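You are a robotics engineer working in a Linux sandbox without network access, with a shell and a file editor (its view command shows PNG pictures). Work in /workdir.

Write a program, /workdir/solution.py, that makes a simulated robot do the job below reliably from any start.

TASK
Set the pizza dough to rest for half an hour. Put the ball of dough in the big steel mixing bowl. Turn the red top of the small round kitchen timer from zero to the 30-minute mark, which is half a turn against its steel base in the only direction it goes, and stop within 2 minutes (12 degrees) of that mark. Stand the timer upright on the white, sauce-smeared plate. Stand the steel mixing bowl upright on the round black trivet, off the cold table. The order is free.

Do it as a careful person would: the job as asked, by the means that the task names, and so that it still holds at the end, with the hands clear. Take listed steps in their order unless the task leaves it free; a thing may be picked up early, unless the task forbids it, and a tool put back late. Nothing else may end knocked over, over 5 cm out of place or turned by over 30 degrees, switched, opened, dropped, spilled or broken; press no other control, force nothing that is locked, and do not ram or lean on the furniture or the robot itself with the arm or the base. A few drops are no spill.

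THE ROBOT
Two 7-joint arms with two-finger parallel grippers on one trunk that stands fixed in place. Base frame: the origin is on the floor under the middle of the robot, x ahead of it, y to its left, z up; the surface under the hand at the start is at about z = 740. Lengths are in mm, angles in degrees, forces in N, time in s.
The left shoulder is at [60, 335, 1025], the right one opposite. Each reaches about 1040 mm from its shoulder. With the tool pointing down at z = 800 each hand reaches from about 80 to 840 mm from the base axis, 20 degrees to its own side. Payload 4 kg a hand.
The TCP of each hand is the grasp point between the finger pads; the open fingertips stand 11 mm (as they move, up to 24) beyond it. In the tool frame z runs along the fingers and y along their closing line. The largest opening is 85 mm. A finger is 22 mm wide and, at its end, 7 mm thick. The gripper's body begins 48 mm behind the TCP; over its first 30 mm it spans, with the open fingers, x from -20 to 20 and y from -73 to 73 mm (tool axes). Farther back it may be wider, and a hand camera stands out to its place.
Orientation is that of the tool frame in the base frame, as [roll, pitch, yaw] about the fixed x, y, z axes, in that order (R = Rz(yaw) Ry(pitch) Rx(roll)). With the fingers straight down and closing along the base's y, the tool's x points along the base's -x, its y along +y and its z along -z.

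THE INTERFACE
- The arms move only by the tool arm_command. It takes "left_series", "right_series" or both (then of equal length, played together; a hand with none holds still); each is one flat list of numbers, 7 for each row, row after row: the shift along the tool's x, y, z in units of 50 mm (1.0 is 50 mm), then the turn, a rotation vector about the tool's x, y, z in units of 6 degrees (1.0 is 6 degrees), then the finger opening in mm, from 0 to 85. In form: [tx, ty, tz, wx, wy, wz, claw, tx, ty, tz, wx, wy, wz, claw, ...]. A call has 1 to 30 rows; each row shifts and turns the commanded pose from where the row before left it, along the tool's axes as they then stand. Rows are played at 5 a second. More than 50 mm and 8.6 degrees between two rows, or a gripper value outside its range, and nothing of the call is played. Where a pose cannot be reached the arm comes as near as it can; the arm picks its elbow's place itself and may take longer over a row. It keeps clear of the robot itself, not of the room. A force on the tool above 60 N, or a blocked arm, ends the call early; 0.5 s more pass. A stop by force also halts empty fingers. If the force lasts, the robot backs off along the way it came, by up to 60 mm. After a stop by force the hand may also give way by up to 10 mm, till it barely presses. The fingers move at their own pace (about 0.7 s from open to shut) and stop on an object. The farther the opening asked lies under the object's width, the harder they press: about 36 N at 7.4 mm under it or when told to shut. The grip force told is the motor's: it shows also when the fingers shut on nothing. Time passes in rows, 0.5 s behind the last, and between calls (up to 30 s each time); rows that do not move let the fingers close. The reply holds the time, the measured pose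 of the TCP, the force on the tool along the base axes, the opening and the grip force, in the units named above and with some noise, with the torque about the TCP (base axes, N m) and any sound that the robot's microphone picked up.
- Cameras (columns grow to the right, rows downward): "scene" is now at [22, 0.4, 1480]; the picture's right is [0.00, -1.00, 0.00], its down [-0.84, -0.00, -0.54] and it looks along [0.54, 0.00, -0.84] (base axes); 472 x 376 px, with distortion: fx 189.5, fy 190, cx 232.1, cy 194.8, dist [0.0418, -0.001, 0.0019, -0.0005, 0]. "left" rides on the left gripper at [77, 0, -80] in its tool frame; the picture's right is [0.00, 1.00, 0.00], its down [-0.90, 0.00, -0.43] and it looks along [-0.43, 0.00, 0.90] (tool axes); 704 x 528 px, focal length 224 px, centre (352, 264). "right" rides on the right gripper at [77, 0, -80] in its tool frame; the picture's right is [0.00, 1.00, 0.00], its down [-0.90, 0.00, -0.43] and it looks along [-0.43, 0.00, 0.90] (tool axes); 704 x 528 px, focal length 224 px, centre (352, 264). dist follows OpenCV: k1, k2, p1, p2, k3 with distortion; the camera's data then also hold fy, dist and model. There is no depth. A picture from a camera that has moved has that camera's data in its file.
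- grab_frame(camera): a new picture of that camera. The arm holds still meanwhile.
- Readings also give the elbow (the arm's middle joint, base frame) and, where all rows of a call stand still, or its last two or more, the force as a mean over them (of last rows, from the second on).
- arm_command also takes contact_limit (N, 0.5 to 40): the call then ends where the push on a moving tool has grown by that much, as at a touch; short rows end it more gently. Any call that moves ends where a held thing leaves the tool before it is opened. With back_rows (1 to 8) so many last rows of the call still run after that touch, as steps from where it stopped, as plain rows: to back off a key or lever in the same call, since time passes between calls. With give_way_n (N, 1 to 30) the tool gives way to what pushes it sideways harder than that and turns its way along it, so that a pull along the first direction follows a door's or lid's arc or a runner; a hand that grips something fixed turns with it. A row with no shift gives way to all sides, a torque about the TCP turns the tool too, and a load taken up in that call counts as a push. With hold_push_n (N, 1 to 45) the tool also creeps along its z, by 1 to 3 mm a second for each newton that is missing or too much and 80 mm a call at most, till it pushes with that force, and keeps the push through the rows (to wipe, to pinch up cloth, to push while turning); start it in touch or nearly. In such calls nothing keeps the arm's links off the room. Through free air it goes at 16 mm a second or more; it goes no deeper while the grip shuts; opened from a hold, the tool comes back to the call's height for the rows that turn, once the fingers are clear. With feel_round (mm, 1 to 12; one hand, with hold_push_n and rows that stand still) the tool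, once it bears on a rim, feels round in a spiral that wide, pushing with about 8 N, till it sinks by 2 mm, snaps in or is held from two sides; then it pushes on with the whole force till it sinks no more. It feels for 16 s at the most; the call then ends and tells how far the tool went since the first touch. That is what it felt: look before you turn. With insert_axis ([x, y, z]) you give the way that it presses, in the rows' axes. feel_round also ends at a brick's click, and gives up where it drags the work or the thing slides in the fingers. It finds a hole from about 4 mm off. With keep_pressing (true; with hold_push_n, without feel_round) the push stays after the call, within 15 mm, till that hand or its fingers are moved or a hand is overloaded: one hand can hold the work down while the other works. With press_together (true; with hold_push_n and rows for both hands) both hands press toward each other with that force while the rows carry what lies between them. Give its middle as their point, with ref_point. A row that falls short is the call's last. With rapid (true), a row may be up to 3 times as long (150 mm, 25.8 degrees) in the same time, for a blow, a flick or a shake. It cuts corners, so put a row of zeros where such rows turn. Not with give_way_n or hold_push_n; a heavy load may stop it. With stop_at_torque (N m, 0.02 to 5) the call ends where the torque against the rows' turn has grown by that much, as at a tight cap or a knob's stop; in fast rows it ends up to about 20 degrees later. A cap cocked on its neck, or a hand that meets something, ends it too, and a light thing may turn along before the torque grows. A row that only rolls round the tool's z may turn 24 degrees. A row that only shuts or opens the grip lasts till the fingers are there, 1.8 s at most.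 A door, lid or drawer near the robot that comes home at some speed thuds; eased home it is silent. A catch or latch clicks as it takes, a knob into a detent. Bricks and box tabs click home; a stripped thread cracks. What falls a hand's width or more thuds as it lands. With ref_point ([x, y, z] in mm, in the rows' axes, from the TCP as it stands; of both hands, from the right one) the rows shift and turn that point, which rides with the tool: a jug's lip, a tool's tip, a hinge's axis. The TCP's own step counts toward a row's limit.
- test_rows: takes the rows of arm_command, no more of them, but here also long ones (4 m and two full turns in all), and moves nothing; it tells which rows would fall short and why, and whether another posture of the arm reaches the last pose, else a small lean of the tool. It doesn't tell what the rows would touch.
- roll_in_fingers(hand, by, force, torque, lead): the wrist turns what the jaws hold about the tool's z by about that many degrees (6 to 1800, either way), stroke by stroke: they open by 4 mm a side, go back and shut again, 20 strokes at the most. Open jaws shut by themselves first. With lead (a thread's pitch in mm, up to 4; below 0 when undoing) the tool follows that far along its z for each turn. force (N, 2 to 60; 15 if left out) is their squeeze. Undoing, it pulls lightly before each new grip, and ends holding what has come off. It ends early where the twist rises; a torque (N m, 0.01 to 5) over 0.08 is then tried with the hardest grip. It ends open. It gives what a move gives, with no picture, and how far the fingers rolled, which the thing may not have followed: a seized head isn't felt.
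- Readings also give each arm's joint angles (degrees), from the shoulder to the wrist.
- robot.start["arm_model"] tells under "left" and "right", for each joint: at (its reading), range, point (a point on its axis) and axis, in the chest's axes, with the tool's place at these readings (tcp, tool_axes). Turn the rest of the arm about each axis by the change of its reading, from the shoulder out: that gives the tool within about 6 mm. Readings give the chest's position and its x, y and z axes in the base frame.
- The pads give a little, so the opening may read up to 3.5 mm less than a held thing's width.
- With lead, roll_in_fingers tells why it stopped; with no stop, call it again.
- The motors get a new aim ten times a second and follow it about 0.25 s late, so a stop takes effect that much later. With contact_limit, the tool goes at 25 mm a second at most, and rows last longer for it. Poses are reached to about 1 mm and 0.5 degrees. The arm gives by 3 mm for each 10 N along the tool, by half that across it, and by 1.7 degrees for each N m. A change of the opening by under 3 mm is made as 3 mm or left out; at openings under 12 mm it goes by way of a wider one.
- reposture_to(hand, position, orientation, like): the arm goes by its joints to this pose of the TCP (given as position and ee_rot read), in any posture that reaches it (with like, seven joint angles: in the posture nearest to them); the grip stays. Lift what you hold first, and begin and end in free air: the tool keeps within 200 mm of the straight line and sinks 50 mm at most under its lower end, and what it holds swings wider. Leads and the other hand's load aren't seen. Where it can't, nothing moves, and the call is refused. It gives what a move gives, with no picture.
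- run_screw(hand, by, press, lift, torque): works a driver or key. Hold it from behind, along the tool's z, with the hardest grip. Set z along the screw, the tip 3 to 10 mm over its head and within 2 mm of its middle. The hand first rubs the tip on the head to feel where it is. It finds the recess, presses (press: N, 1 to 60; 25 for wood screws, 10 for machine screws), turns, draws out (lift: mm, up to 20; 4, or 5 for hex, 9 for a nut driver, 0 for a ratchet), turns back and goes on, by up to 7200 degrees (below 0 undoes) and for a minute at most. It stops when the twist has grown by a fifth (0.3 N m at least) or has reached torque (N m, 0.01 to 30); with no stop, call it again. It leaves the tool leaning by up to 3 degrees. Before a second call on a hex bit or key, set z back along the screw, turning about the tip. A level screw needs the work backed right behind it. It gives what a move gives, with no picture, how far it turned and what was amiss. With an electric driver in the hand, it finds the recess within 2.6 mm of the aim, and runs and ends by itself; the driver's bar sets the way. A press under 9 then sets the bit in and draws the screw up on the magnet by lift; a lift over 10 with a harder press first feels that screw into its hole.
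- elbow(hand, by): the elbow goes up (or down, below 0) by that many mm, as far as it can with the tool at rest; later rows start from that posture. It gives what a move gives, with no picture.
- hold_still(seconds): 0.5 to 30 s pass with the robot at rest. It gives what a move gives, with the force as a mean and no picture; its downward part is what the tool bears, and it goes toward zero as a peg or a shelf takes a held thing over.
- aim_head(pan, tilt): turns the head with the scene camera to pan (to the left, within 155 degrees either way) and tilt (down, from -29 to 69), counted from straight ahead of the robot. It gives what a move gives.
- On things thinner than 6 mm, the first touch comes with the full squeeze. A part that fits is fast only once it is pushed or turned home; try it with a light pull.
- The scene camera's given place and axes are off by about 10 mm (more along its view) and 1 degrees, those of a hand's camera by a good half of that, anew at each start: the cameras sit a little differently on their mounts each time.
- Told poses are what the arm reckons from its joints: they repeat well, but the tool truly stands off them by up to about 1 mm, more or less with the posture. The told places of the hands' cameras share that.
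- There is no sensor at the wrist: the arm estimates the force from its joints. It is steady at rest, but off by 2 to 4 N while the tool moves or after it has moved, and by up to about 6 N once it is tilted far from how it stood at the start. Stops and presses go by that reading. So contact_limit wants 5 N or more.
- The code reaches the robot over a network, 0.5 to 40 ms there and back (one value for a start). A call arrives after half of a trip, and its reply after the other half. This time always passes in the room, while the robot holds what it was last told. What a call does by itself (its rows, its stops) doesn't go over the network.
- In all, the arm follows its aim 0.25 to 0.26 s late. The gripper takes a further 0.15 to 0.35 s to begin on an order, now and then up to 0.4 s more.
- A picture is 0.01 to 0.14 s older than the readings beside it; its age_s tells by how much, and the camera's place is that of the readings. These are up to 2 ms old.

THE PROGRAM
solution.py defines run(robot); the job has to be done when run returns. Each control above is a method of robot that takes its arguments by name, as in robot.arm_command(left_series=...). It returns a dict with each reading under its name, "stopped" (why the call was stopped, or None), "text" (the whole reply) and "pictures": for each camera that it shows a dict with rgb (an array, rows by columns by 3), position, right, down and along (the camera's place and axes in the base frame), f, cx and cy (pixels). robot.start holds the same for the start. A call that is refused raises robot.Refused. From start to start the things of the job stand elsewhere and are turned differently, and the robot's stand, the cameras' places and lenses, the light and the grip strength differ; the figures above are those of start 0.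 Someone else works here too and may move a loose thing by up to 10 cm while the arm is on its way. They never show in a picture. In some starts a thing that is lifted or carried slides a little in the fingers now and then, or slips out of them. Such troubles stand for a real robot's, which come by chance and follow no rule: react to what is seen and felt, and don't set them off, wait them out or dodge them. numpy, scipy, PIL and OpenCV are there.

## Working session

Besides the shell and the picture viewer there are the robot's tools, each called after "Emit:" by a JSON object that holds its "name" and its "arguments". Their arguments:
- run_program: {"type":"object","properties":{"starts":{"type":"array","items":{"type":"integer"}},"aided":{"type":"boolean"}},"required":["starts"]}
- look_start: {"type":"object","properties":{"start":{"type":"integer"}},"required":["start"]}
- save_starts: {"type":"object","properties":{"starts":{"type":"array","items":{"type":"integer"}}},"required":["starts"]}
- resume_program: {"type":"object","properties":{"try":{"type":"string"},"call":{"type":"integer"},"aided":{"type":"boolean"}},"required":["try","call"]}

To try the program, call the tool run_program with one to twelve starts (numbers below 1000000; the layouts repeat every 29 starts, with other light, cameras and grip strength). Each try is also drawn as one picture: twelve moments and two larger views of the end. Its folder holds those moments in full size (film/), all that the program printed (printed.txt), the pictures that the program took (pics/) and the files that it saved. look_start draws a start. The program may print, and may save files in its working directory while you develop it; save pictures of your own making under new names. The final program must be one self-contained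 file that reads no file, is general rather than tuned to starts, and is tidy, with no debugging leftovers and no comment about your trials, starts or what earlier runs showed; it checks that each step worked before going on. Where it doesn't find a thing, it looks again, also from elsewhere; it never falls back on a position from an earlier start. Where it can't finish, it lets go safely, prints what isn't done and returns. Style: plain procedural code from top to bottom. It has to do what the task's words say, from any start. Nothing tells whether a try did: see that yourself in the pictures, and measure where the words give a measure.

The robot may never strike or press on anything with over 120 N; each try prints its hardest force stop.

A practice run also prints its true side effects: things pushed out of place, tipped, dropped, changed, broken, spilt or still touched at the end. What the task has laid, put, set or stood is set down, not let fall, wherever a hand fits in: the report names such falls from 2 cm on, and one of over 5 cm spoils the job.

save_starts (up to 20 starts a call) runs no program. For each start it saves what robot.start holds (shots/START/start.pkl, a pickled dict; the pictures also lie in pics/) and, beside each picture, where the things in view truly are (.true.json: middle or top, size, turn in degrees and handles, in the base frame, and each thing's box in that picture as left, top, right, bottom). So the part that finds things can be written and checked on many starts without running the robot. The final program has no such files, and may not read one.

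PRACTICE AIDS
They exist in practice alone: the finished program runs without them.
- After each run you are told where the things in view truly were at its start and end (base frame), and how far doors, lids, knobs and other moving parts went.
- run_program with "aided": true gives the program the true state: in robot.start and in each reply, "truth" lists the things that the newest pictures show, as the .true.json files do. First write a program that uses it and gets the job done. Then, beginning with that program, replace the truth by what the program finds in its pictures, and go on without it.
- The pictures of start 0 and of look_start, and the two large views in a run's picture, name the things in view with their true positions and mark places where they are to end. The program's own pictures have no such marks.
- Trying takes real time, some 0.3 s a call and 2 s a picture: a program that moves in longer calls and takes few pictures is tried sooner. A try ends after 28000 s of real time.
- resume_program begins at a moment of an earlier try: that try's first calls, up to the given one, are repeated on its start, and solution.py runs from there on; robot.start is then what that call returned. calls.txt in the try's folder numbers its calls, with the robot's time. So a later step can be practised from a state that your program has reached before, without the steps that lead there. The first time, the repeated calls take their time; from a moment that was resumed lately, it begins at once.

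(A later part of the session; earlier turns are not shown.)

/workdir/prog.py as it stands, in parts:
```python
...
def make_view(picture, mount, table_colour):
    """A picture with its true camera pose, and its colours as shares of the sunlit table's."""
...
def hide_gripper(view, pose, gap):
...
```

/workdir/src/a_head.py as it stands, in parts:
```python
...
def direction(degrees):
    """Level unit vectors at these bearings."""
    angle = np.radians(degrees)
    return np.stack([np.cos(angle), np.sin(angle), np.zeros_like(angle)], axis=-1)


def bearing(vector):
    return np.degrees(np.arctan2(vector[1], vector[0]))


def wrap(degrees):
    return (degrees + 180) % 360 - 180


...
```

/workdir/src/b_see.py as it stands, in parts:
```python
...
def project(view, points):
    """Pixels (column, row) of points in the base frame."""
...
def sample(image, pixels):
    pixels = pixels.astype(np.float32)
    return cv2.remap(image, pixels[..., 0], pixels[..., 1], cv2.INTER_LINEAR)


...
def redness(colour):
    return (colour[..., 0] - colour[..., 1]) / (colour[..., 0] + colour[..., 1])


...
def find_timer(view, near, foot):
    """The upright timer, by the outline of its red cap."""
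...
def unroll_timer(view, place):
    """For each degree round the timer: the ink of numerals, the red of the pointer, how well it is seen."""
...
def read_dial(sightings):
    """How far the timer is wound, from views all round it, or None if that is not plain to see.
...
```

```bash
cd /workdir && for s in 1 19 24 28 18 12; do echo "== $s"; grep -nE "read_dial|Setback|dough_share|END|Done|NOT" runs/014_start$s/printed.txt | cut -c1-140 | awk '{printf "%s | ", $0} END {print ""}' | sed 's/     */ /g; s/dough_share_in_bowl -> /ds /g' | sed -E 's/([0-9]\.[0-9]{2})[0-9]+/\1/g' | cut -c1-2600; done; nproc
```

```text
== 1
10: ds 0.02  | 44: ds 0.00  | 79: ds 0.41  | 87: ds 0.30  | 91: ds 0.03  | 95: ds 0.31  | 98:Setback in put_dough_in_bowl: the dough is nowhere to be seen | 109: ds 0.40  | 117: ds 0.30  | 121: ds 0.03  | 125: ds 0.32  | 128:Setback in put_dough_in_bowl: the dough is nowhere to be seen | 139: ds 0.38  | 147: ds 0.31  | 151: ds 0.02  | 155: ds 0.29  | 158:Setback in put_dough_in_bowl: the dough is nowhere to be seen | 169: ds 0.43  | 177: ds 0.33  | 181: ds 0.02  | 185: ds 0.32  | 209: read_dial -> 0.0 0.1 | 239: read_dial -> 180.0 178.9 | 269: read_dial -> 181.0 181.3 | 299: read_dial -> 183.0 182.5 | 310: ds 0.42  | 318: ds 0.36  | 322: ds 0.02  | 326: ds 0.29  | 329:Setback in put_dough_in_bowl: the dough is nowhere to be seen | 340: ds 0.43  | 348: ds 0.33  | 352: ds 0.02  | 356: ds 0.26  | 359:Setback in put_dough_in_bowl: the dough is nowhere to be seen | 370: ds 0.43  | 378: ds 0.30  | 382: ds 0.01  | 386: ds 0.32  | 389:Setback in put_dough_in_bowl: the dough is nowhere to be seen | 400: ds 0.37  | 408: ds 0.34  | 412: ds 0.03  | 416: ds 0.29  | 419:Setback in put_dough_in_bowl: the dough is nowhere to be seen | 430: ds 0.40  | 438: ds 0.31  | 442: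 ds 0.02  | 446: ds 0.31  | 477: ds 0.58  | 482:Done: the dough in the bowl | 483:Done: the timer at 30 minutes | 484:Done: the timer on the plate | 485:Done: the bowl on the trivet | 486:END clock 336.1 calls 281 cpu 20.9 | 
== 19
10: ds 0.04  | 44: ds 0.04  | 81: ds 0.50  | 107: read_dial -> 0.0 0.0 | 137: read_dial -> 170.0 168.3 | 167: read_dial -> 179.0 178.2 | 197: read_dial -> 181.0 180.6 | 227: read_dial -> 182.0 180.8 | 238: ds 0.49  | 246: ds 0.0  | 250: ds 0.43  | 254: ds 0.30  | 257:Setback in put_dough_in_bowl: the dough is nowhere to be seen | 268: ds 0.50  | 302: ds 0.58  | 307:Done: the dough in the bowl | 308:Done: the timer at 30 minutes | 309:Done: the timer on the plate | 310:Done: the bowl on the trivet | 311:END clock 279.3 calls 216 cpu 9.2 | 
== 24
10: ds 0.02  | 25:Setback in put_timer_on_plate: the timer is no longer where it was | 37: ds 0.02  | 56:Setback in put_timer_on_plate: stopped in row 4 (right hand): the held thing left the tool; the commanded pose is now the measured one | 73: ds 0.03  | 107: ds 0.02  | 133: ds 0.02  | 172: ds 0.39  | 180: ds 0.12  | 184: ds 0.27  | 188: ds 0.36  | 191:Setback in put_dough_in_bowl: the dough is nowhere to be seen | 202: ds 0.42  | 210: ds 0.11  | 214: ds 0.23  | 218: ds 0.35  | 221:Setback in put_dough_in_bowl: the dough is nowhere to be seen | 232: ds 0.45  | 240: ds 0.11  | 244: ds 0.28  | 248: ds 0.32  | 251:Setback in put_dough_in_bowl: the dough is nowhere to be seen | 262: ds 0.41  | 270: ds 0.11  | 274: ds 0.24  | 278: ds 0.36  | 302: read_dial -> -2.0 0.2 | 332: read_dial -> 165.0 164.9 | 362: read_dial -> 182.0 181.1 | 373: ds 0.42  | 381: ds 0.13  | 385: ds 0.30  | 389: ds 0.36  | 392:Setback in put_dough_in_bowl: the dough is nowhere to be seen | 403: ds 0.45  | 411: ds 0.13  | 415: ds 0.24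  | 419: ds 0.38  | 422:Setback in put_dough_in_bowl: the dough is nowhere to be seen | 433: ds 0.42  | 441: ds 0.13  | 445: ds 0.24  | 449: ds 0.34  | 452:Setback in put_dough_in_bowl: the dough is nowhere to be seen | 463: ds 0.44  | 471: ds 0.12  | 475: ds 0.27  | 479: ds 0.36  | 482:Setback in put_dough_in_bowl: the dough is nowhere to be seen | 493: ds 0.44  | 501: ds 0.13  | 505: ds 0.28  | 509: ds 0.33  | 540: ds 0.71  | 545:Done: the dough in the bowl | 546:Done: the timer at 30 minutes | 547:Done: the timer on the plate | 548:Done: the bowl on the trivet | 549:END clock 372.3 calls 301 cpu 23.8 | 
== 28
10: ds 0.10  | 44: ds 0.10  | 81: ds 0.56  | 107: read_dial -> -1.0 0.0 | 137: read_dial -> 178.0 177.6 | 167: read_dial -> 179.0 180.5 | 197: read_dial -> 183.0 183.4 | 208: ds 0.53  | 243: ds 0.56  | 248:Done: the dough in the bowl | 249:Done: the timer at 30 minutes | 250:Done: the timer on the plate | 251:Done: the bowl on the trivet | 252:END clock 243.0 calls 176 cpu 7.2 | 
== 18
10: ds 0.03  | 44: ds 0.03  | 83: ds 0.53  | 109: read_dial -> 0.0 0.0 | 139: read_dial -> 163.0 160.9 | 169: read_dial -> None 173.2 | 180: read_dial -> None 172.6 | 181:Setback in set_timer: the timer can't be read | 193: ds 0.52  | 219: read_dial -> -8.0 169.5 | 249: read_dial -> -11.0 346.7 | 279: read_dial -> None 352.4 | 290: read_dial -> None 351.7 | 291:Setback in set_timer: the timer can't be read | 303: ds 0.51  | 329: read_dial -> -12.0 348.5 | 359: read_dial -> -7.0 352.1 | 389: read_dial -> -8.0 352.3 | 419: read_dial -> -7.0 352.3 | 449: read_dial -> -9.0 352.3 | 479: read_dial -> -7.0 352.3 | 488:Setback in set_timer: the cap does not follow the hand | 499: ds 0.52  | 525: read_dial -> -9.0 351.7 | 555: read_dial -> -8.0 352.2 | 585: read_dial -> -8.0 352.3 | 615: read_dial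 -> -7.0 352.3 | 645: read_dial -> -8.0 352.3 | 675: read_dial -> -6.0 352.3 | 684:Setback in set_timer: the cap does not follow the hand | 695: ds 0.49  | 703: ds 0.0  | 733: ds 0.50  | 759: read_dial -> -11.0 349.4 | 789: read_dial -> -7.0 352.3 | 819: read_dial -> -8.0 352.3 | 849: read_dial -> -7.0 352.3 | 879: read_dial -> -8.0 352.3 | 909: read_dial -> -6.0 352.3 | 918:Setback in set_timer: the cap does not follow the hand | 929: ds 0.50  | 955: read_dial -> -8.0 351.8 | 985: read_dial -> -6.0 352.1 | 1015: read_dial -> -8.0 352.3 | 1045: read_dial -> -6.0 352.3 | 1075: read_dial -> None 352.3 | 1086: read_dial -> -8.0 351.5 | 1116: read_dial -> -7.0 352.2 | 1125:Setback in set_timer: the cap does not follow the hand | 1136: ds 0.51  | 1162: read_dial -> -9.0 351.4 | 1192: read_dial -> -6.0 352.2 | 1222: read_dial -> -7.0 352.3 | 1252: read_dial -> -6.0 352.0 | 1282: read_dial -> -8.0 352.3 | 1312: read_dial -> -6.0 352.3 | 1321:Setback in set_timer: the cap does not follow the hand | 1332: ds 0.51  | 1358: read_dial -> -9.0 351.7 | 1388: read_dial -> -7.0 352.3 | 1418: read_dial -> -9.0 352.1 | 1448: read_dial -> -6.0 352.3 | 1478: read_dial -> -7.0 352.4 | 1508: read_dial -> -7.0 352.3 | 1517:Setback in set_timer: the cap does not follow the hand | 1528: ds 0.50  | 1561: ds 0.70  | 1566:Done: the dough in the bowl | 1567:NOT done: the timer at 30 minutes | 1568:NOT done: the timer on the plate | 1569:Done: the bowl on the trivet | 1570:END clock 1746.1 calls 1313 cpu 27.5 | 
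== 12
10: ds 0.05  | 44: ds 0.05  | 79: ds 0.56  | 105: read_dial -> 0.0 0.0 | 135: read_dial -> 180.0 179.8 | 165: read_dial -> None 181.4 | 176: read_dial -> None 180.7 | 177:Setback in set_timer: the timer can't be read | 189: ds 0.54  | 223: ds 0.57  | 228:Done: the dough in the bowl | 229:Done: the timer at 30 minutes | 230:Done: the timer on the plate | 231:Done: the bowl on the trivet | 232:END clock 226.1 calls 156 cpu 7.0 | 
2
```

```bash
cd /workdir && cat mont.py tl.py data.py xhead.py; ls runs; ls runs/014_start18 runs/014_start18/pics | head -30
```

```text
import sys,cv2,numpy as np
# usage: mont.py out cols scale file[:x0,y0,x1,y1] ...
out,cols,sc=sys.argv[1],int(sys.argv[2]),float(sys.argv[3])
ims=[]
for a in sys.argv[4:]:
    f,*c=a.split(':'); im=cv2.imread(f)
    if c:
        x0,y0,x1,y1=map(int,c[0].split(',')); im=im[y0:y1,x0:x1]
    im=cv2.resize(im,None,fx=sc,fy=sc,interpolation=cv2.INTER_CUBIC if sc>1 else cv2.INTER_AREA)
    if ims and im.shape!=ims[0].shape: 
        s=min(ims[0].shape[0]/im.shape[0],ims[0].shape[1]/im.shape[1]); im=cv2.resize(im,None,fx=s,fy=s,interpolation=cv2.INTER_CUBIC)
        b=np.zeros_like(ims[0]); im=im[:b.shape[0],:b.shape[1]]; b[:im.shape[0],:im.shape[1]]=im; im=b
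    p=f.split('/'); cv2.putText(im,(p[1] +' ' if len(p)>2 else '')+p[-1][:-4],(3,13),0,0.45,(0,255,255),1)
    ims.append(im)
while len(ims)%cols: ims.append(np.zeros_like(ims[0]))
cv2.imwrite(out,np.vstack([np.hstack(ims[i:i+cols]) for i in range(0,len(ims),cols)]))
import json,pickle,glob
def truth(s):
    t={}
    for c in ('scene','left','right'):
        for th in json.load(open(f'shots/{s}/pics/000_{c}.true.json'))['things']:
            t.setdefault(th['name'],th)
    return t
def start(s): return pickle.load(open(f'shots/{s}/start.pkl','rb'))
import pickle,glob,numpy as np,cv2
def logs(pat='runs/008_*'):
    for d in sorted(glob.glob(pat)):
        try: yield d.split('/')[1],pickle.load(open(d+'/log.pkl','rb'))
        except FileNotFoundError: pass
def grid(ims,cols,out,sc=1):
    ims=[cv2.resize(np.ascontiguousarray(i),None,fx=sc,fy=sc,interpolation=cv2.INTER_AREA if sc<1 else cv2.INTER_CUBIC) for i in ims]
    while len(ims)%cols: ims.append(np.zeros_like(ims[0]))
    cv2.imwrite(out,np.vstack([np.hstack(ims[i:i+cols]) for i in range(0,len(ims),cols)])[:,:,::-1])

def _bot(robot,opening={}):
    bot = SimpleNamespace(robot=robot, reading=robot.start, opening={**dict.fromkeys(HANDS, OPEN),**opening}, aim={},
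                          mount={h:np.zeros(6) for h in HANDS}, table_colour={h:np.ones(3)*190 for h in HANDS}, places={}, taken_at={}, carried_at=TRAVEL_Z, timer_read=(0.0, 0.0))
    bot.aim = {hand: measured_pose(bot, hand) for hand in HANDS}
    _S['J']=True
    return bot
def _t(*ks):
    for k in ks: print('      T',{a:b for a,b in _S['truth'].get(_N[k],{}).items() if a not in ('size',)})
def _rel(bot,hands,v,**kw): return try_move(bot,shifted(aims(bot,hands),np.array(v,float)),**kw)
def _wait(bot,h,n): bot.reading=bot.robot.arm_command(**{h+'_series':[0,0,0,0,0,0,bot.opening[h]]*n})
003_start0
004_start0
005_start0
006_start2
007_start26
008_start1
008_start12
008_start16
008_start24
008_start27
008_start5
008_start7
008_start9
009_start16
009_start24
009_start27
010_start1
010_start10
011_start1
011_start19
012_start19
013_start19
014_start1
014_start12
014_start18
014_start19
014_start24
014_start28
runs/014_start18:
calls.txt
film
film.png
log.pkl
pics
printed.txt
solution.py

runs/014_start18/pics:
000_left.json
000_left.png
000_right.json
000_right.png
000_scene.json
000_scene.png
006_left.json
006_left.png
007_right.json
007_right.png
011_right.json
011_right.png
014_right.json
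014_right.png
016_right.json
016_right.png
022_right.json
022_right.png
029_left.json
029_left.png
```

```bash
cd /workdir && cat runs/014_start18/pics/006_left.json; echo; sed -n 95,225p runs/014_start18/printed.txt | cut -c1-200 | sed -E 's/J\[[^]]*\]//' | grep -v "read_timer<" | head -90
```

```text
{"position": [507.9, 261.6, 1187.3], "right": [0.0038, -1.0, 0.0004], "down": [-0.9971, -0.0039, -0.0762], "along": [0.0762, -0.0001, -0.9971], "f": 224.4, "cx": 352.0, "cy": 264.0, "age_s": 0.05}
     timer #55r 0.87 [ 576.5 -294.8  746. ] err [-0.5  0.2] 
#56 t96.2 close_in<set_timer R [ 577.3 -295.8  804.1] F[ 0.8 -0.6  0.4] gap 85.3/0.1  T[577.0, -295.0, 763.0]/0
     timer #58r 0.89 [ 575.7 -296.2  746. ] err [-1.3 -1.2] 
     timer #60r 0.80 [ 576.3 -296.3  746. ] err [-0.7 -1.3] 
     timer #62r 0.86 [ 577.2 -296.1  746. ] err [ 0.2 -1.1] 
     timer #64r 0.89 [ 576.2 -294.9  746. ] err [-0.8  0.1] 
     timer #66r 0.84 [ 575.9 -294.7  746. ] err [-1.1  0.3] 
     timer #68r 0.89 [ 575.2 -295.   746. ] err [-1.8 -0. ] 
     read_dial -> 0.0 0.0
#69 t107.7 turn_cap<set_timer R [ 577.7 -295.6  804.9] F[ 1.  -0.6 -1. ] gap 85.3/0.1  T[577.0, -295.0, 763.0]/0
#70 t108.4 turn_cap<set_timer R [ 577.5 -296.7  804.3] F[0.2 0.  0.3] gap 85.3/0.0  T[577.0, -295.0, 763.0]/0
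#71 t110.0 set_jaws<turn_cap<set_timer R [ 577.4 -296.7  804.6] F[ 0.2 -0.1  0.4] gap 62.1/26.8  T[577.0, -295.0, 763.0]/0
#72 t111.5 turn_cap<set_timer R [ 577.8 -296.5  804.3] F[-5.7 -1.2 19. ] gap 62.1/28.3  T[578.0, -295.0, 763.0]/0
#73 t116.8 turn_cap<set_timer R [ 583.8 -296.4  802.6] F[ 3.  -0.6 18. ] gap 62.1/27.8  T[584.0, -299.0, 763.0]/0
#74 t118.4 set_jaws<turn_cap<set_timer R [ 583.7 -296.6  802.6] F[ 0.3 -0.2  0.5] gap 85.3/0.0  T[584.0, -299.0, 763.0]/0
#75 t120.1 rise<turn_cap<set_timer R [ 576.5 -296.7  914.5] F[ 0.2 -1.  -0.2] gap 85.3/0.0  T[584.0, -299.0, 763.0]/0
#76 t120.8 rise<turn_cap<set_timer R [ 576.6 -296.7  930.9] F[ 1.3 -1.2 -0.4] gap 85.3/0.1  T[584.0, -299.0, 763.0]/0
#77 t121.5 travel<close_in<set_timer L [ 449.8  428.6 1059.8] F[-4.1  0.5  0.9] gap 85.3/0.0  T[584.0, -299.0, 763.0]/0
#78 t124.8 travel<close_in<set_timer R [ 575.8 -294.9  928.5] F[ 1.  -1.2  0.8] gap 85.3/0.1  T[584.0, -299.0, 763.0]/0
     timer #79r 0.91 [ 583.8 -298.9  746. ] err [-0.2  0.1] 
     bowl #79r 0.00 [632. 254. 740.] err [-122.   43.] LOW
#80 t128.8 close_in<set_timer R [ 583.6 -298.2  848.3] F[ 0.6 -1.   0.8] gap 85.3/0.1  T[584.0, -299.0, 763.0]/0
     timer #81r 0.89 [ 584.1 -298.6  746. ] err [0.1 0.4] 
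#82 t131.3 close_in<set_timer R [ 582.5 -298.7  804.1] F[ 1.5 -0.6  0.7] gap 85.3/0.1  T[584.0, -299.0, 763.0]/0
     timer #83r 0.87 [ 583.9 -298.5  746. ] err [-0.1  0.5] 
#84 t132.1 close_in<set_timer R [ 583.5 -298.7  804.1] F[ 0.4 -0.2  0.4] gap 85.3/0.1  T[584.0, -299.0, 763.0]/0
     timer #86r 0.90 [ 582.  -299.4  746. ] err [-2.  -0.4] 
     timer #88r 0.89 [ 583.  -299.7  746. ] err [-1.  -0.7] 
     timer #90r 0.85 [ 584.  -299.6  746. ] err [-0.  -0.6] 
     timer #92r 0.88 [ 583.5 -298.4  746. ] err [-0.5  0.6] 
     timer #94r 0.90 [ 582.6 -298.3  746. ] err [-1.4  0.7] 
     timer #96r 0.89 [ 582.3 -298.3  746. ] err [-1.7  0.7] 
     read_dial -> 163.0 160.9
#97 t145.8 turn_cap<set_timer R [ 582.4 -298.5  803.5] F[ 0.8 -0.1  0. ] gap 85.3/0.1  T[584.0, -299.0, 763.0]/0
#98 t146.5 turn_cap<set_timer R [ 581.5 -298.6  804.1] F[ 0.7 -0.3 -0.8] gap 85.3/0.0  T[584.0, -299.0, 763.0]/0
#99 t148.3 set_jaws<turn_cap<set_timer R [ 581.6 -298.8  804.4] F[ 1.1 -0.7  2. ] gap 61.2/27.4  T[584.0, -298.0, 763.0]/0
#100 t149.8 turn_cap<set_timer R [ 581.9 -298.8  804.2] F[-5.  -0.6 19.8] gap 61.2/28.0  T[585.0, -298.0, 763.0]/0
#101 t150.9 turn_cap<set_timer R [ 585.2 -298.1  803.9] F[-0.4  1.1 18.4] gap 61.2/27.4  T[588.0, -298.0, 763.0]/0
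#102 t152.9 set_jaws<turn_cap<set_timer R [ 585.  -298.6  803.9] F[ 0.9 -0.6 -0.6] gap 85.3/0.1  T[588.0, -299.0, 763.0]/0
#103 t154.6 rise<turn_cap<set_timer R [ 581.1 -298.5  918.6] F[ 0.7 -0.5 -1.2] gap 85.3/0.0  T[588.0, -299.0, 763.0]/0
#104 t155.3 rise<turn_cap<set_timer R [ 582.  -299.1  929.3] F[ 0.4 -0.3 -0.6] gap 85.3/0.1  T[588.0, -299.0, 763.0]/0
#105 t156.0 travel<close_in<set_timer L [ 449.8  428.9 1059.8] F[-2.2  0.2 -0.1] gap 85.3/0.1  T[588.0, -299.0, 763.0]/0
#106 t156.9 travel<close_in<set_timer R [ 583.3 -298.7  930.2] F[0.4 0.  0.5] gap 85.3/0.1  T[588.0, -299.0, 763.0]/0
     timer #107r 0.91 [ 587.4 -298.7  746. ] err [-0.6  0.3] 
     bowl #107r 0.00 [624. 294. 740.] err [-130.   83.] LOW
#108 t160.9 close_in<set_timer R [ 587.4 -297.5  850.1] F[-0.1  0.   0.9] gap 85.3/0.0  T[588.0, -299.0, 763.0]/0
     timer #109r 0.90 [ 587.4 -299.1  746. ] err [-0.6 -0.1] 
#110 t163.4 close_in<set_timer R [ 587.9 -297.5  804.8] F[0.4 0.6 1.3] gap 85.3/0.1  T[588.0, -299.0, 763.0]/0
     timer #111r 0.87 [ 587.  -298.8  746. ] err [-1.   0.2] 
#112 t164.1 close_in<set_timer R [ 587.7 -297.5  805.5] F[0.4 0.6 1.3] gap 85.3/0.1  T[588.0, -299.0, 763.0]/0
     timer #114r 0.91 [ 585.9 -299.9  746. ] err [-2.1 -0.9] 
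     timer #116r 0.87 [ 586.6 -299.9  746. ] err [-1.4 -0.9] 
     timer #118r 0.88 [ 587.1 -299.9  746. ] err [-0.9 -0.9] 
     timer #120r 0.88 [ 586.8 -298.7  746. ] err [-1.2  0.3] 
     timer #122r 0.90 [ 586.3 -298.6  746. ] err [-1.7  0.4] 
     timer #124r 0.88 [ 585.3 -298.9  746. ] err [-2.7  0.1] 
     read_dial -> None 173.2
     timer #126r 0.87 [ 586.3 -298.6  746. ] err [-1.7  0.4] 
     timer #128r 0.88 [ 586.8 -297.8  746. ] err [-1.2  1.2] 
     timer #130r 0.90 [ 587.  -298.8  746. ] err [-1.   0.2] 
     timer #132r 0.88 [ 587.8 -300.8  746. ] err [-0.2 -1.8] 
     timer #134r 0.89 [ 585.7 -300.7  746. ] err [-2.3 -1.7] 
     read_dial -> None 172.6
Setback in set_timer: the timer can't be read
#135 t182.5 rise<let_go R [ 587.2 -297.9  930.7] F[-0.2  0.1 -1.2] gap 85.3/0.2 
#136 t183.2 set_jaws<let_go L [ 449.7  428.9 1059.8] F[-1.2  1.1  0.4] gap 85.3/0.1  R [ 587.2 -297.9  931. ] F[-0.4  0.  -1.2] gap 85.3/0.1 J[ 36.8  47.9  
#137 t187.4 survey L [ 480.5  259.7 1080.6] F[-3.6 -1.4 -0.1] gap 85.3/0.1  R [ 480.  -260.4 1079.6] F[ 1.5  0.  -1.8] gap 85.3/0.0 J[ 87.7 -12.1  62.5 112.
     bowl #138l 0.70 [751. 209. 740.] err [-3. -2.] 
     bowl #138l 0.25 [ 785. -249.  758.] err [  31. -460.] LOW
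     bowl #139r 0.49 [753. 207. 740.] err [-1. -4.] 
     bowl #139r 0.21 [ 973. -305.  758.] err [ 219. -516.] LOW
     plate #138l 0.68 [ 579. -299.  740.] err [ 1. -3.] 
     plate #139r 0.71 [ 577. -297.  740.] err [-1. -1.] 
     trivet #138l 0.70 [ 852. -188.  740.] err [ 2. -8.] 
     trivet #139r 0.71 [ 854. -180.  740.] err [4. 0.] 
     dough_share_in_bowl -> 0.5208209399167162 
     timer #138l 0.86 [ 589.6 -311.7  740. ] err [  1.6 -12.7] 
     timer #138l 0.82 [ 588.3 -303.3  746. ] err [ 0.3 -4.3] 
     timer #139r 0.86 [ 589.3 -300.1  740. ] err [ 1.3 -1.1] 
     timer #139r 0.92 [ 587.8 -299.5  746. ] err [-0.2 -0.5] 
#140 t189.6 travel<close_in<set_timer L [ 449.7  430.4 1059.9] F[-1.6  0.5 -0.5] gap 85.3/0.0  T[588.0, -299.0, 763.0]/0
#141 t192.6 travel<close_in<set_timer R [ 587.3 -300.4  931.6] F[ 0.2 -0.6 -0.2] gap 85.3/0.1  T[588.0, -299.0, 763.0]/0
     timer #142r 0.92 [ 587.3 -298.8  746. ] err [-0.7  0.2] 
     bowl #142r 0.00 [624. 298. 740.] err [-130.   87.] LOW
#143 t197.3 close_in<set_timer R [ 588. -299.  851.] F[-0.4 -1.7  0.6] gap 85.3/0.0  T[588.0, -299.0, 763.0]/0
     timer #144r 0.90 [ 587.5 -299.3  746. ] err [-0.5 -0.3] 
#145 t199.9 close_in<set_timer R [ 587.8 -300.2  805.2] F[ 0.1 -1.5  0.5] gap 85.3/0.1  T[588.0, -299.0, 763.0]/0
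     timer #146r 0.87 [ 587.1 -298.8  746. ] err [-0.9  0.2] 
#147 t200.6 close_in<set_timer R [ 587.9 -299.1  805.1] F[ 0.1 -0.5  0.7] gap 85.3/0.0  T[588.0, -299.0, 763.0]/0
     timer #149r 0.91 [ 585.9 -299.8  746. ] err [-2.1 -0.8] 
```

```bash
cd /workdir && cat > off.py <<'EOF'
import pickle,glob,json,numpy as np,cv2,importlib
import prog as P
N={'bowl':'steel mixing bowl','plate':'side plate','trivet':'trivet','dough':'dough ball','timer':'kitchen timer'}
def picture(d,e):
    b=f"{d}/pics/{e['n']+2:03d}_{e['hand']}"
    p=json.load(open(b+'.json')); p={k:(np.array(v) if isinstance(v,list) else v) for k,v in p.items()}
    p['rgb']=cv2.imread(b+'.png')[:,:,::-1].copy(); return p
def view(d,e):
    p=picture(d,e); v=P.make_view(p,e['mount'],e['tc']); P.hide_gripper(v,e['pose'],e['gap']); v.rgb=p['rgb']; return v
def log(d): return pickle.load(open(d+'/log.pkl','rb'))
def scans(d):
    out=[];cur=[]
    for e in log(d):
        if e['who'].startswith('read_timer'): cur.append(e)
        elif cur: out.append(cur);cur=[]
    return out
def grid(ims,cols,out,sc=1):
    ims=[cv2.resize(np.ascontiguousarray(i),None,fx=sc,fy=sc,interpolation=cv2.INTER_AREA if sc<1 else cv2.INTER_CUBIC) for i in ims]
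    while len(ims)%cols: ims.append(np.zeros_like(ims[0]))
    cv2.imwrite(out,np.vstack([np.hstack(ims[i:i+cols]) for i in range(0,len(ims),cols)])[:,:,::-1])
EOF
python - <<'EOF'
import off
d='runs/014_start18'
L=off.log(d); print([(e['n'],e['hand'],e['who']) for e in L[:6]])
S=off.scans(d); print(len(S),[len(s) for s in S]); print(S[2][0]['truth'].keys(), S[2][0]['truth']['dial'], S[2][0]['truth']['kitchen timer'])
ims=[off.picture(d,e)['rgb'][230:480,200:500] for s in (S[0],S[2]) for e in s[:6]]
off.grid(ims,6,'/tmp/a.png',1.0)
EOF
```

```text
[(4, 'left', 'survey'), (5, 'right', 'survey'), (8, 'right', 'close_in<put_timer_on_plate'), (10, 'right', 'close_in<put_timer_on_plate'), (12, 'right', 'close_in<put_timer_on_plate'), (17, 'right', 'look_again<carry_over<put_timer_on_plate')]
42 [6, 6, 11, 6, 6, 11, 6, 6, 6, 6, 6, 6, 6, 6, 6, 6, 6, 6, 6, 6, 6, 6, 6, 6, 6, 6, 6, 6, 11, 6, 6, 6, 6, 6, 6, 6, 6, 6, 6, 6, 6, 6]
dict_keys(['dough ball', 'steel mixing bowl', 'dial', 'kitchen timer', 'side plate', 'trivet', 'kitchen scale tare button', 'sauce ladle', 'kitchen scale', 'pepper bowl', 'oil ramekin', 'pastry brush', 'small glass bowl', 'onion bowl', 'green pepper strip', 'red pepper strip']) {'name': 'dial', 'centre': [588.0, -299.0, 794.0], 'moves': 'turns', 'axis': [0.0, 0.0, -1.0], 'pivot': [588.0, -299.0, 786.0], 'now': 173.9, 'shut_open': [0.0, 355.0]} {'name': 'kitchen timer', 'centre': [588.0, -299.0, 763.0], 'size': [62.0, 62.0, 34.0], 'yaw': 70.0, 'tilt': 0, 'foot_top_z': [746.0, 781.0]}Traceback (most recent call last):
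  File "<stdin>", line 5, in <module>
  File "/workdir/off.py", line 6, in picture
    p=json.load(open(b+'.json')); p={k:(np.array(v) if isinstance(v,list) else v) for k,v in p.items()}
                ~~~~^^^^^^^^^^^
FileNotFoundError: [Errno 2] No such file or directory: 'runs/014_start18/pics/060_right.json'
```

View /tmp/a.png

```text
The path /tmp/a.png does not exist. Please provide a valid path.
```

```bash
cd /workdir && python - <<'EOF'
s=open('off.py').read()
s=s.replace('''b=f"{d}/pics/{e['n']+2:03d}_{e['hand']}"''','''b=e['file']''')
s=s.replace('''def log(d): return pickle.load(open(d+'/log.pkl','rb'))''','''def log(d):
    L=pickle.load(open(d+'/log.pkl','rb'))
    fs=sorted([f[:-4] for f in glob.glob(d+'/pics/*.png') if '/000_' not in f],key=lambda f:int(f.split('/')[-1].split('_')[0]))
    for e,f in zip(L,fs): e['file']=f; assert f.endswith(e['hand'])
    return L[:len(fs)]''')
open('off.py','w').write(s)
import off
d='runs/014_start18'
S=off.scans(d); print(len(S))
ims=[off.picture(d,e)['rgb'][230:480,200:500] for s in (S[0],S[2]) for e in s[:6]]
off.grid(ims,6,'/tmp/a.png',1.0)
EOF
```

```text
42
```

View /tmp/a.png

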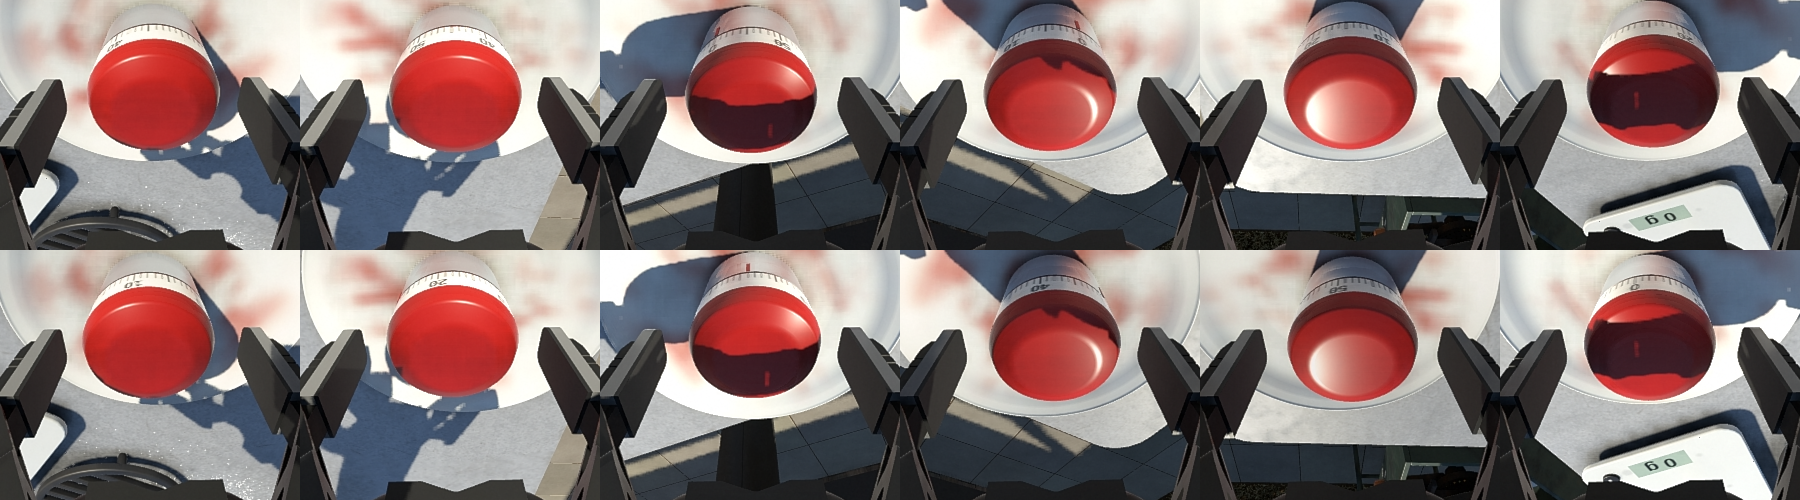

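```bash
cd /workdir && cat > d1.py <<'EOF'
import off,pickle,glob,numpy as np,prog as P
out=[]
import sys
for d in sorted(glob.glob(sys.argv[1])):
    try: S=off.scans(d)
    except FileNotFoundError: continue
    if d.endswith('014_start18'): S=S[:9]+S[20:21]+S[28:29]+S[-1:]
    for s in S:
        sg=[]
        for e in s:
            v=off.view(d,e); sc,pl=P.find_timer(v,e['places']['timer'],e['places']['timer'][2])
            if sc>0.35:
                del v.usable; v.colour=v.colour.astype(np.float16); del v.rgb
                sg.append((v,pl))
        t=s[len(s)//2]['truth']
        out.append(dict(d=d,n=s[0]['n'],sg=sg,dial=t['dial']['now'],yaw=t['kitchen timer']['yaw']))
pickle.dump(out,open(sys.argv[2],'wb')); print(len(out))
EOF
python d1.py 'runs/014*' /tmp/scans14.pkl; cat > d2.py <<'EOF'
import off,pickle,numpy as np,cv2,prog as P,sys
from scipy import ndimage
S=pickle.load(open('/tmp/scans14.pkl','rb'))
ims=[]
for i in map(int,sys.argv[1:]):
    s=S[i]; around=np.arange(0,360,0.5)
    acc=0;W=0
    for v,pl in s['sg']:
        v.colour=v.colour.astype(np.float32)
        wall=pl+31*P.direction(around)+np.arange(60,15,-0.5)[:,None,None]*P.UP
        c=P.sample(v.colour,P.project(v,wall))/v.white
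        aside=np.abs(P.wrap(around-P.bearing(v.position-pl))); w=np.exp(-aside)[None,:,None]
        acc=acc+c*w;W=W+w
    im=np.clip(acc/W*255,0,255).astype(np.uint8); im=cv2.resize(im,None,fx=2,fy=1.5,interpolation=cv2.INTER_CUBIC)
    inks,pts,ws=np.transpose([P.unroll_timer(*x) for x in s['sg']],(1,0,2)); ws=ws/(ws.sum(0)+.05)
    ink=(inks*ws).sum(0); pt=(pts*ws).sum(0)
    pl=np.full((50,1440,3),255,np.uint8)
    cv2.polylines(pl,[np.c_[np.arange(360)*4,49-ink*45].astype(np.int32)],False,(0,0,0))
    cv2.polylines(pl,[np.c_[np.arange(360)*4,49-pt*120].astype(np.int32)],False,(255,0,0))
    cv2.putText(im,f"{i} {s['d'][5:]} dial {s['dial']} read {P.read_dial(s['sg'])} ptr {(s['yaw']-90)%360} vs {pt.argmax()}",(3,13),0,0.45,(255,255,0),1)
    ims.append(np.vstack([im,pl]))
off.grid(ims,1,'/tmp/a.png')
EOF
python - <<'EOF'
import pickle
for i,s in enumerate(pickle.load(open('/tmp/scans14.pkl','rb'))): print(i,s['d'][9:],len(s['sg']),s['dial'],s['yaw'],end=' | ')
EOF
python d2.py 1 6 7 9 10 20
```

```text
31
0 start1 6 0.1 -5.0 | 1 start1 6 179.2 -10.0 | 2 start1 6 181.6 -10.0 | 3 start1 6 182.8 -10.0 | 4 start12 6 0.0 -89.0 | 5 start12 6 180.2 -92.0 | 6 start12 11 181.4 -93.0 | 7 start18 6 0.0 98.0 | 8 start18 6 161.3 77.0 | 9 start18 11 173.2 70.0 | 10 start18 6 169.9 70.0 | 11 start18 6 347.0 65.0 | 12 start18 11 352.4 -105.0 | 13 start18 6 348.8 -105.0 | 14 start18 6 352.5 78.0 | 15 start18 6 352.6 -103.0 | 16 start18 6 352.6 -99.0 | 17 start18 11 352.3 -102.0 | 18 start18 6 352.6 77.0 | 19 start19 6 0.0 102.0 | 20 start19 6 168.6 89.0 | 21 start19 6 178.5 86.0 | 22 start19 6 180.9 84.0 | 23 start19 6 181.1 83.0 | 24 start24 6 0.2 177.0 | 25 start24 6 165.1 159.0 | 26 start24 6 181.4 158.0 | 27 start28 6 0.0 -178.0 | 28 start28 6 177.8 177.0 | 29 start28 6 180.8 175.0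 | 30 start28 6 183.7 173.0 | 
```

View /tmp/a.png

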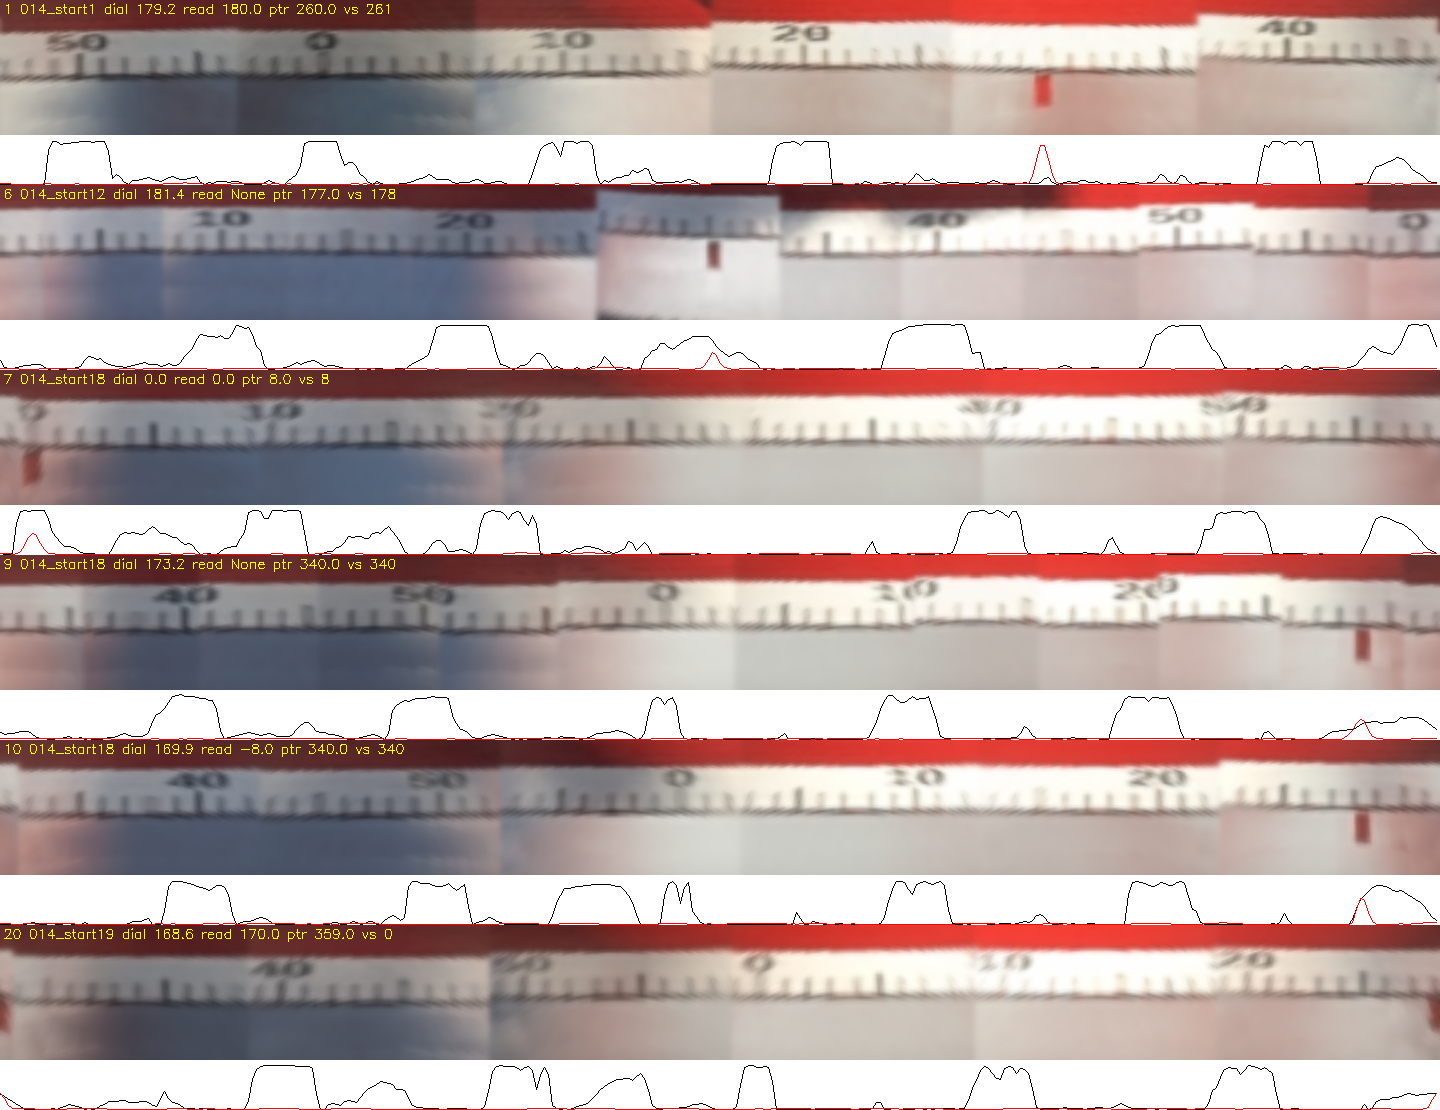

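```bash
cd /workdir && cat > d3.py <<'EOF'
import off,pickle,numpy as np,cv2,prog as P,sys
from scipy import ndimage
np.set_printoptions(precision=2,suppress=True,linewidth=220)
S=pickle.load(open('/tmp/scans14.pkl','rb'))
around=np.arange(360)
for s in S:
    s['st']=[]
    for v,pl in s['sg'][:6]:
        wall=pl+31*P.direction(around)+np.arange(60,15,-0.5)[:,None,None]*P.UP
        c=np.maximum(P.sample(v.colour.astype(np.float32),P.project(v,wall)),.02)
        edge=ndimage.median_filter((P.redness(c[:30])>0.15).sum(0),9,mode='wrap')
        b=c[edge+np.arange(56)[:,None],around]
        s['st'].append((b,np.abs(P.wrap(around-P.bearing(v.position-pl)))))
    del s['sg']
pickle.dump(S,open('/tmp/strips.pkl','wb'))
EOF
python d3.py; cat > d4.py <<'EOF'
import pickle,numpy as np,cv2,prog as P,sys
from scipy import ndimage
np.set_printoptions(precision=2,suppress=True,linewidth=220)
S=pickle.load(open('/tmp/strips.pkl','rb'))
def clos(g,n): return ndimage.grey_closing(g,(1,n) if g.ndim==2 else n,mode='wrap')-g
def G(b): return np.log(b[:,:,1:]).mean(2)
M={'old':lambda b:np.tanh(clos(G(b)[5:15].mean(0),23)/.08),
 'row7':lambda b:np.tanh(clos(G(b)[5:15],7).mean(0)/.04),
 'row9':lambda b:np.tanh(clos(G(b)[5:15],9).mean(0)/.06),
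 'row11':lambda b:np.tanh(clos(G(b)[5:15],11).mean(0)/.08),
 'mean9':lambda b:np.tanh(clos(G(b)[5:15].mean(0),9)/.05),
 'mean7':lambda b:np.tanh(clos(G(b)[6:14].mean(0),7)/.04),
 'mean11':lambda b:np.tanh(clos(G(b)[5:15].mean(0),11)/.06),
 'ref':lambda b:np.tanh(clos(G(b)[5:15].mean(0)-ndimage.grey_closing(G(b)[17:21].mean(0),7,mode='wrap'),23)/.08),
 'vert':lambda b:np.tanh(np.maximum(0,np.minimum(G(b)[1:7].max(0),G(b)[14:21].max(0))-G(b)[6:14].mean(0))/.08),
 'both':lambda b:np.tanh(np.minimum(clos(G(b)[5:15].mean(0),23),np.maximum(0,G(b)[14:22].max(0)-G(b)[6:14].mean(0)))/.08),
}
for k,f in M.items():
  for lim in (50,42):
    res=[];err=[]
    for s in S:
        inks=np.array([f(b) for b,a in s['st']]); w=np.array([np.clip((lim-a)/(lim-25),0,1) for b,a in s['st']]); w/=w.sum(0)+.05
        ink=ndimage.gaussian_filter1d((inks*w).sum(0),5,mode='wrap')
        z=int(round(s['yaw']-90-s['dial']))
        num=np.array([ink[(z+m)%360] for m in (0,60,120,240,300)]); gap=ink[(z+180)%360]
        res.append((num.min()-gap)/num.mean())
        r=np.arange(-29,30); m=sum(ink[(z-r+q)%360] for q in (0,60,120,240,300)); err.append(r[m.argmax()])
    print(k,lim,np.sort(res)[:6],np.argsort(res)[:4],np.median(res).round(2),'err',np.mean(err).round(1),np.std(err).round(1),np.abs(err).max())
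EOF
python d4.py
```

```text
old 50 [-0.27 -0.11  0.11  0.19  0.22  0.23] [10  9  6 17] 0.59 err 0.2 0.8 2
old 42 [-0.42 -0.18  0.09  0.11  0.12  0.22] [10  9 12  6] 0.59 err 0.3 0.9 2
row7 50 [0.44 0.47 0.52 0.55 0.59 0.6 ] [ 0 23  6 30] 0.69 err 0.3 0.6 2
row7 42 [0.42 0.44 0.52 0.56 0.59 0.59] [23  0  6 30] 0.69 err 0.3 0.6 2
row9 50 [0.49 0.52 0.57 0.62 0.63 0.63] [23  0  6 30] 0.72 err 0.0 0.6 1
row9 42 [0.41 0.52 0.57 0.59 0.61 0.62] [23  0  6 10] 0.71 err 0.1 0.7 1
row11 50 [0.5  0.55 0.57 0.62 0.64 0.69] [23 10  0  6] 0.77 err 0.1 0.6 1
row11 42 [0.4  0.49 0.57 0.62 0.62 0.63] [23 10  0 22] 0.78 err 0.2 0.7 1
mean9 50 [0.39 0.58 0.59 0.6  0.63 0.66] [23 21  0 26] 0.74 err -0.1 0.7 1
mean9 42 [0.32 0.55 0.56 0.59 0.6  0.65] [23 21 10  0] 0.73 err -0.0 0.7 1
mean7 50 [0.33 0.43 0.46 0.49 0.51 0.55] [23 30 13  9] 0.66 err 0.2 0.7 2
mean7 42 [0.2  0.4  0.43 0.45 0.49 0.51] [23 13 30  9] 0.65 err 0.3 0.8 2
mean11 50 [0.47 0.51 0.64 0.66 0.66 0.66] [10 23 30  9] 0.8 err -0.0 0.8 2
mean11 42 [0.38 0.38 0.6  0.62 0.64 0.66] [10 23 22 30] 0.77 err 0.0 0.8 2
ref 50 [0.27 0.28 0.29 0.34 0.37 0.38] [30  5  9 14] 0.48 err 0.2 0.6 2
ref 42 [0.27 0.29 0.33 0.35 0.38 0.38] [ 5 30 14 23] 0.49 err 0.3 0.6 2
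vert 50 [0.   0.02 0.17 0.39 0.43 0.48] [ 4  6  5 25] 0.58 err 0.0 0.8 2
vert 42 [0.   0.02 0.17 0.39 0.45 0.46] [ 4  6  5 25] 0.57 err 0.2 0.7 2
both 50 [0.48 0.49 0.56 0.58 0.59 0.59] [ 6  5 23 17] 0.68 err 0.3 0.8 2
both 42 [0.48 0.48 0.56 0.57 0.57 0.6 ] [ 6  5 23 17] 0.66 err 0.3 0.7 2
```

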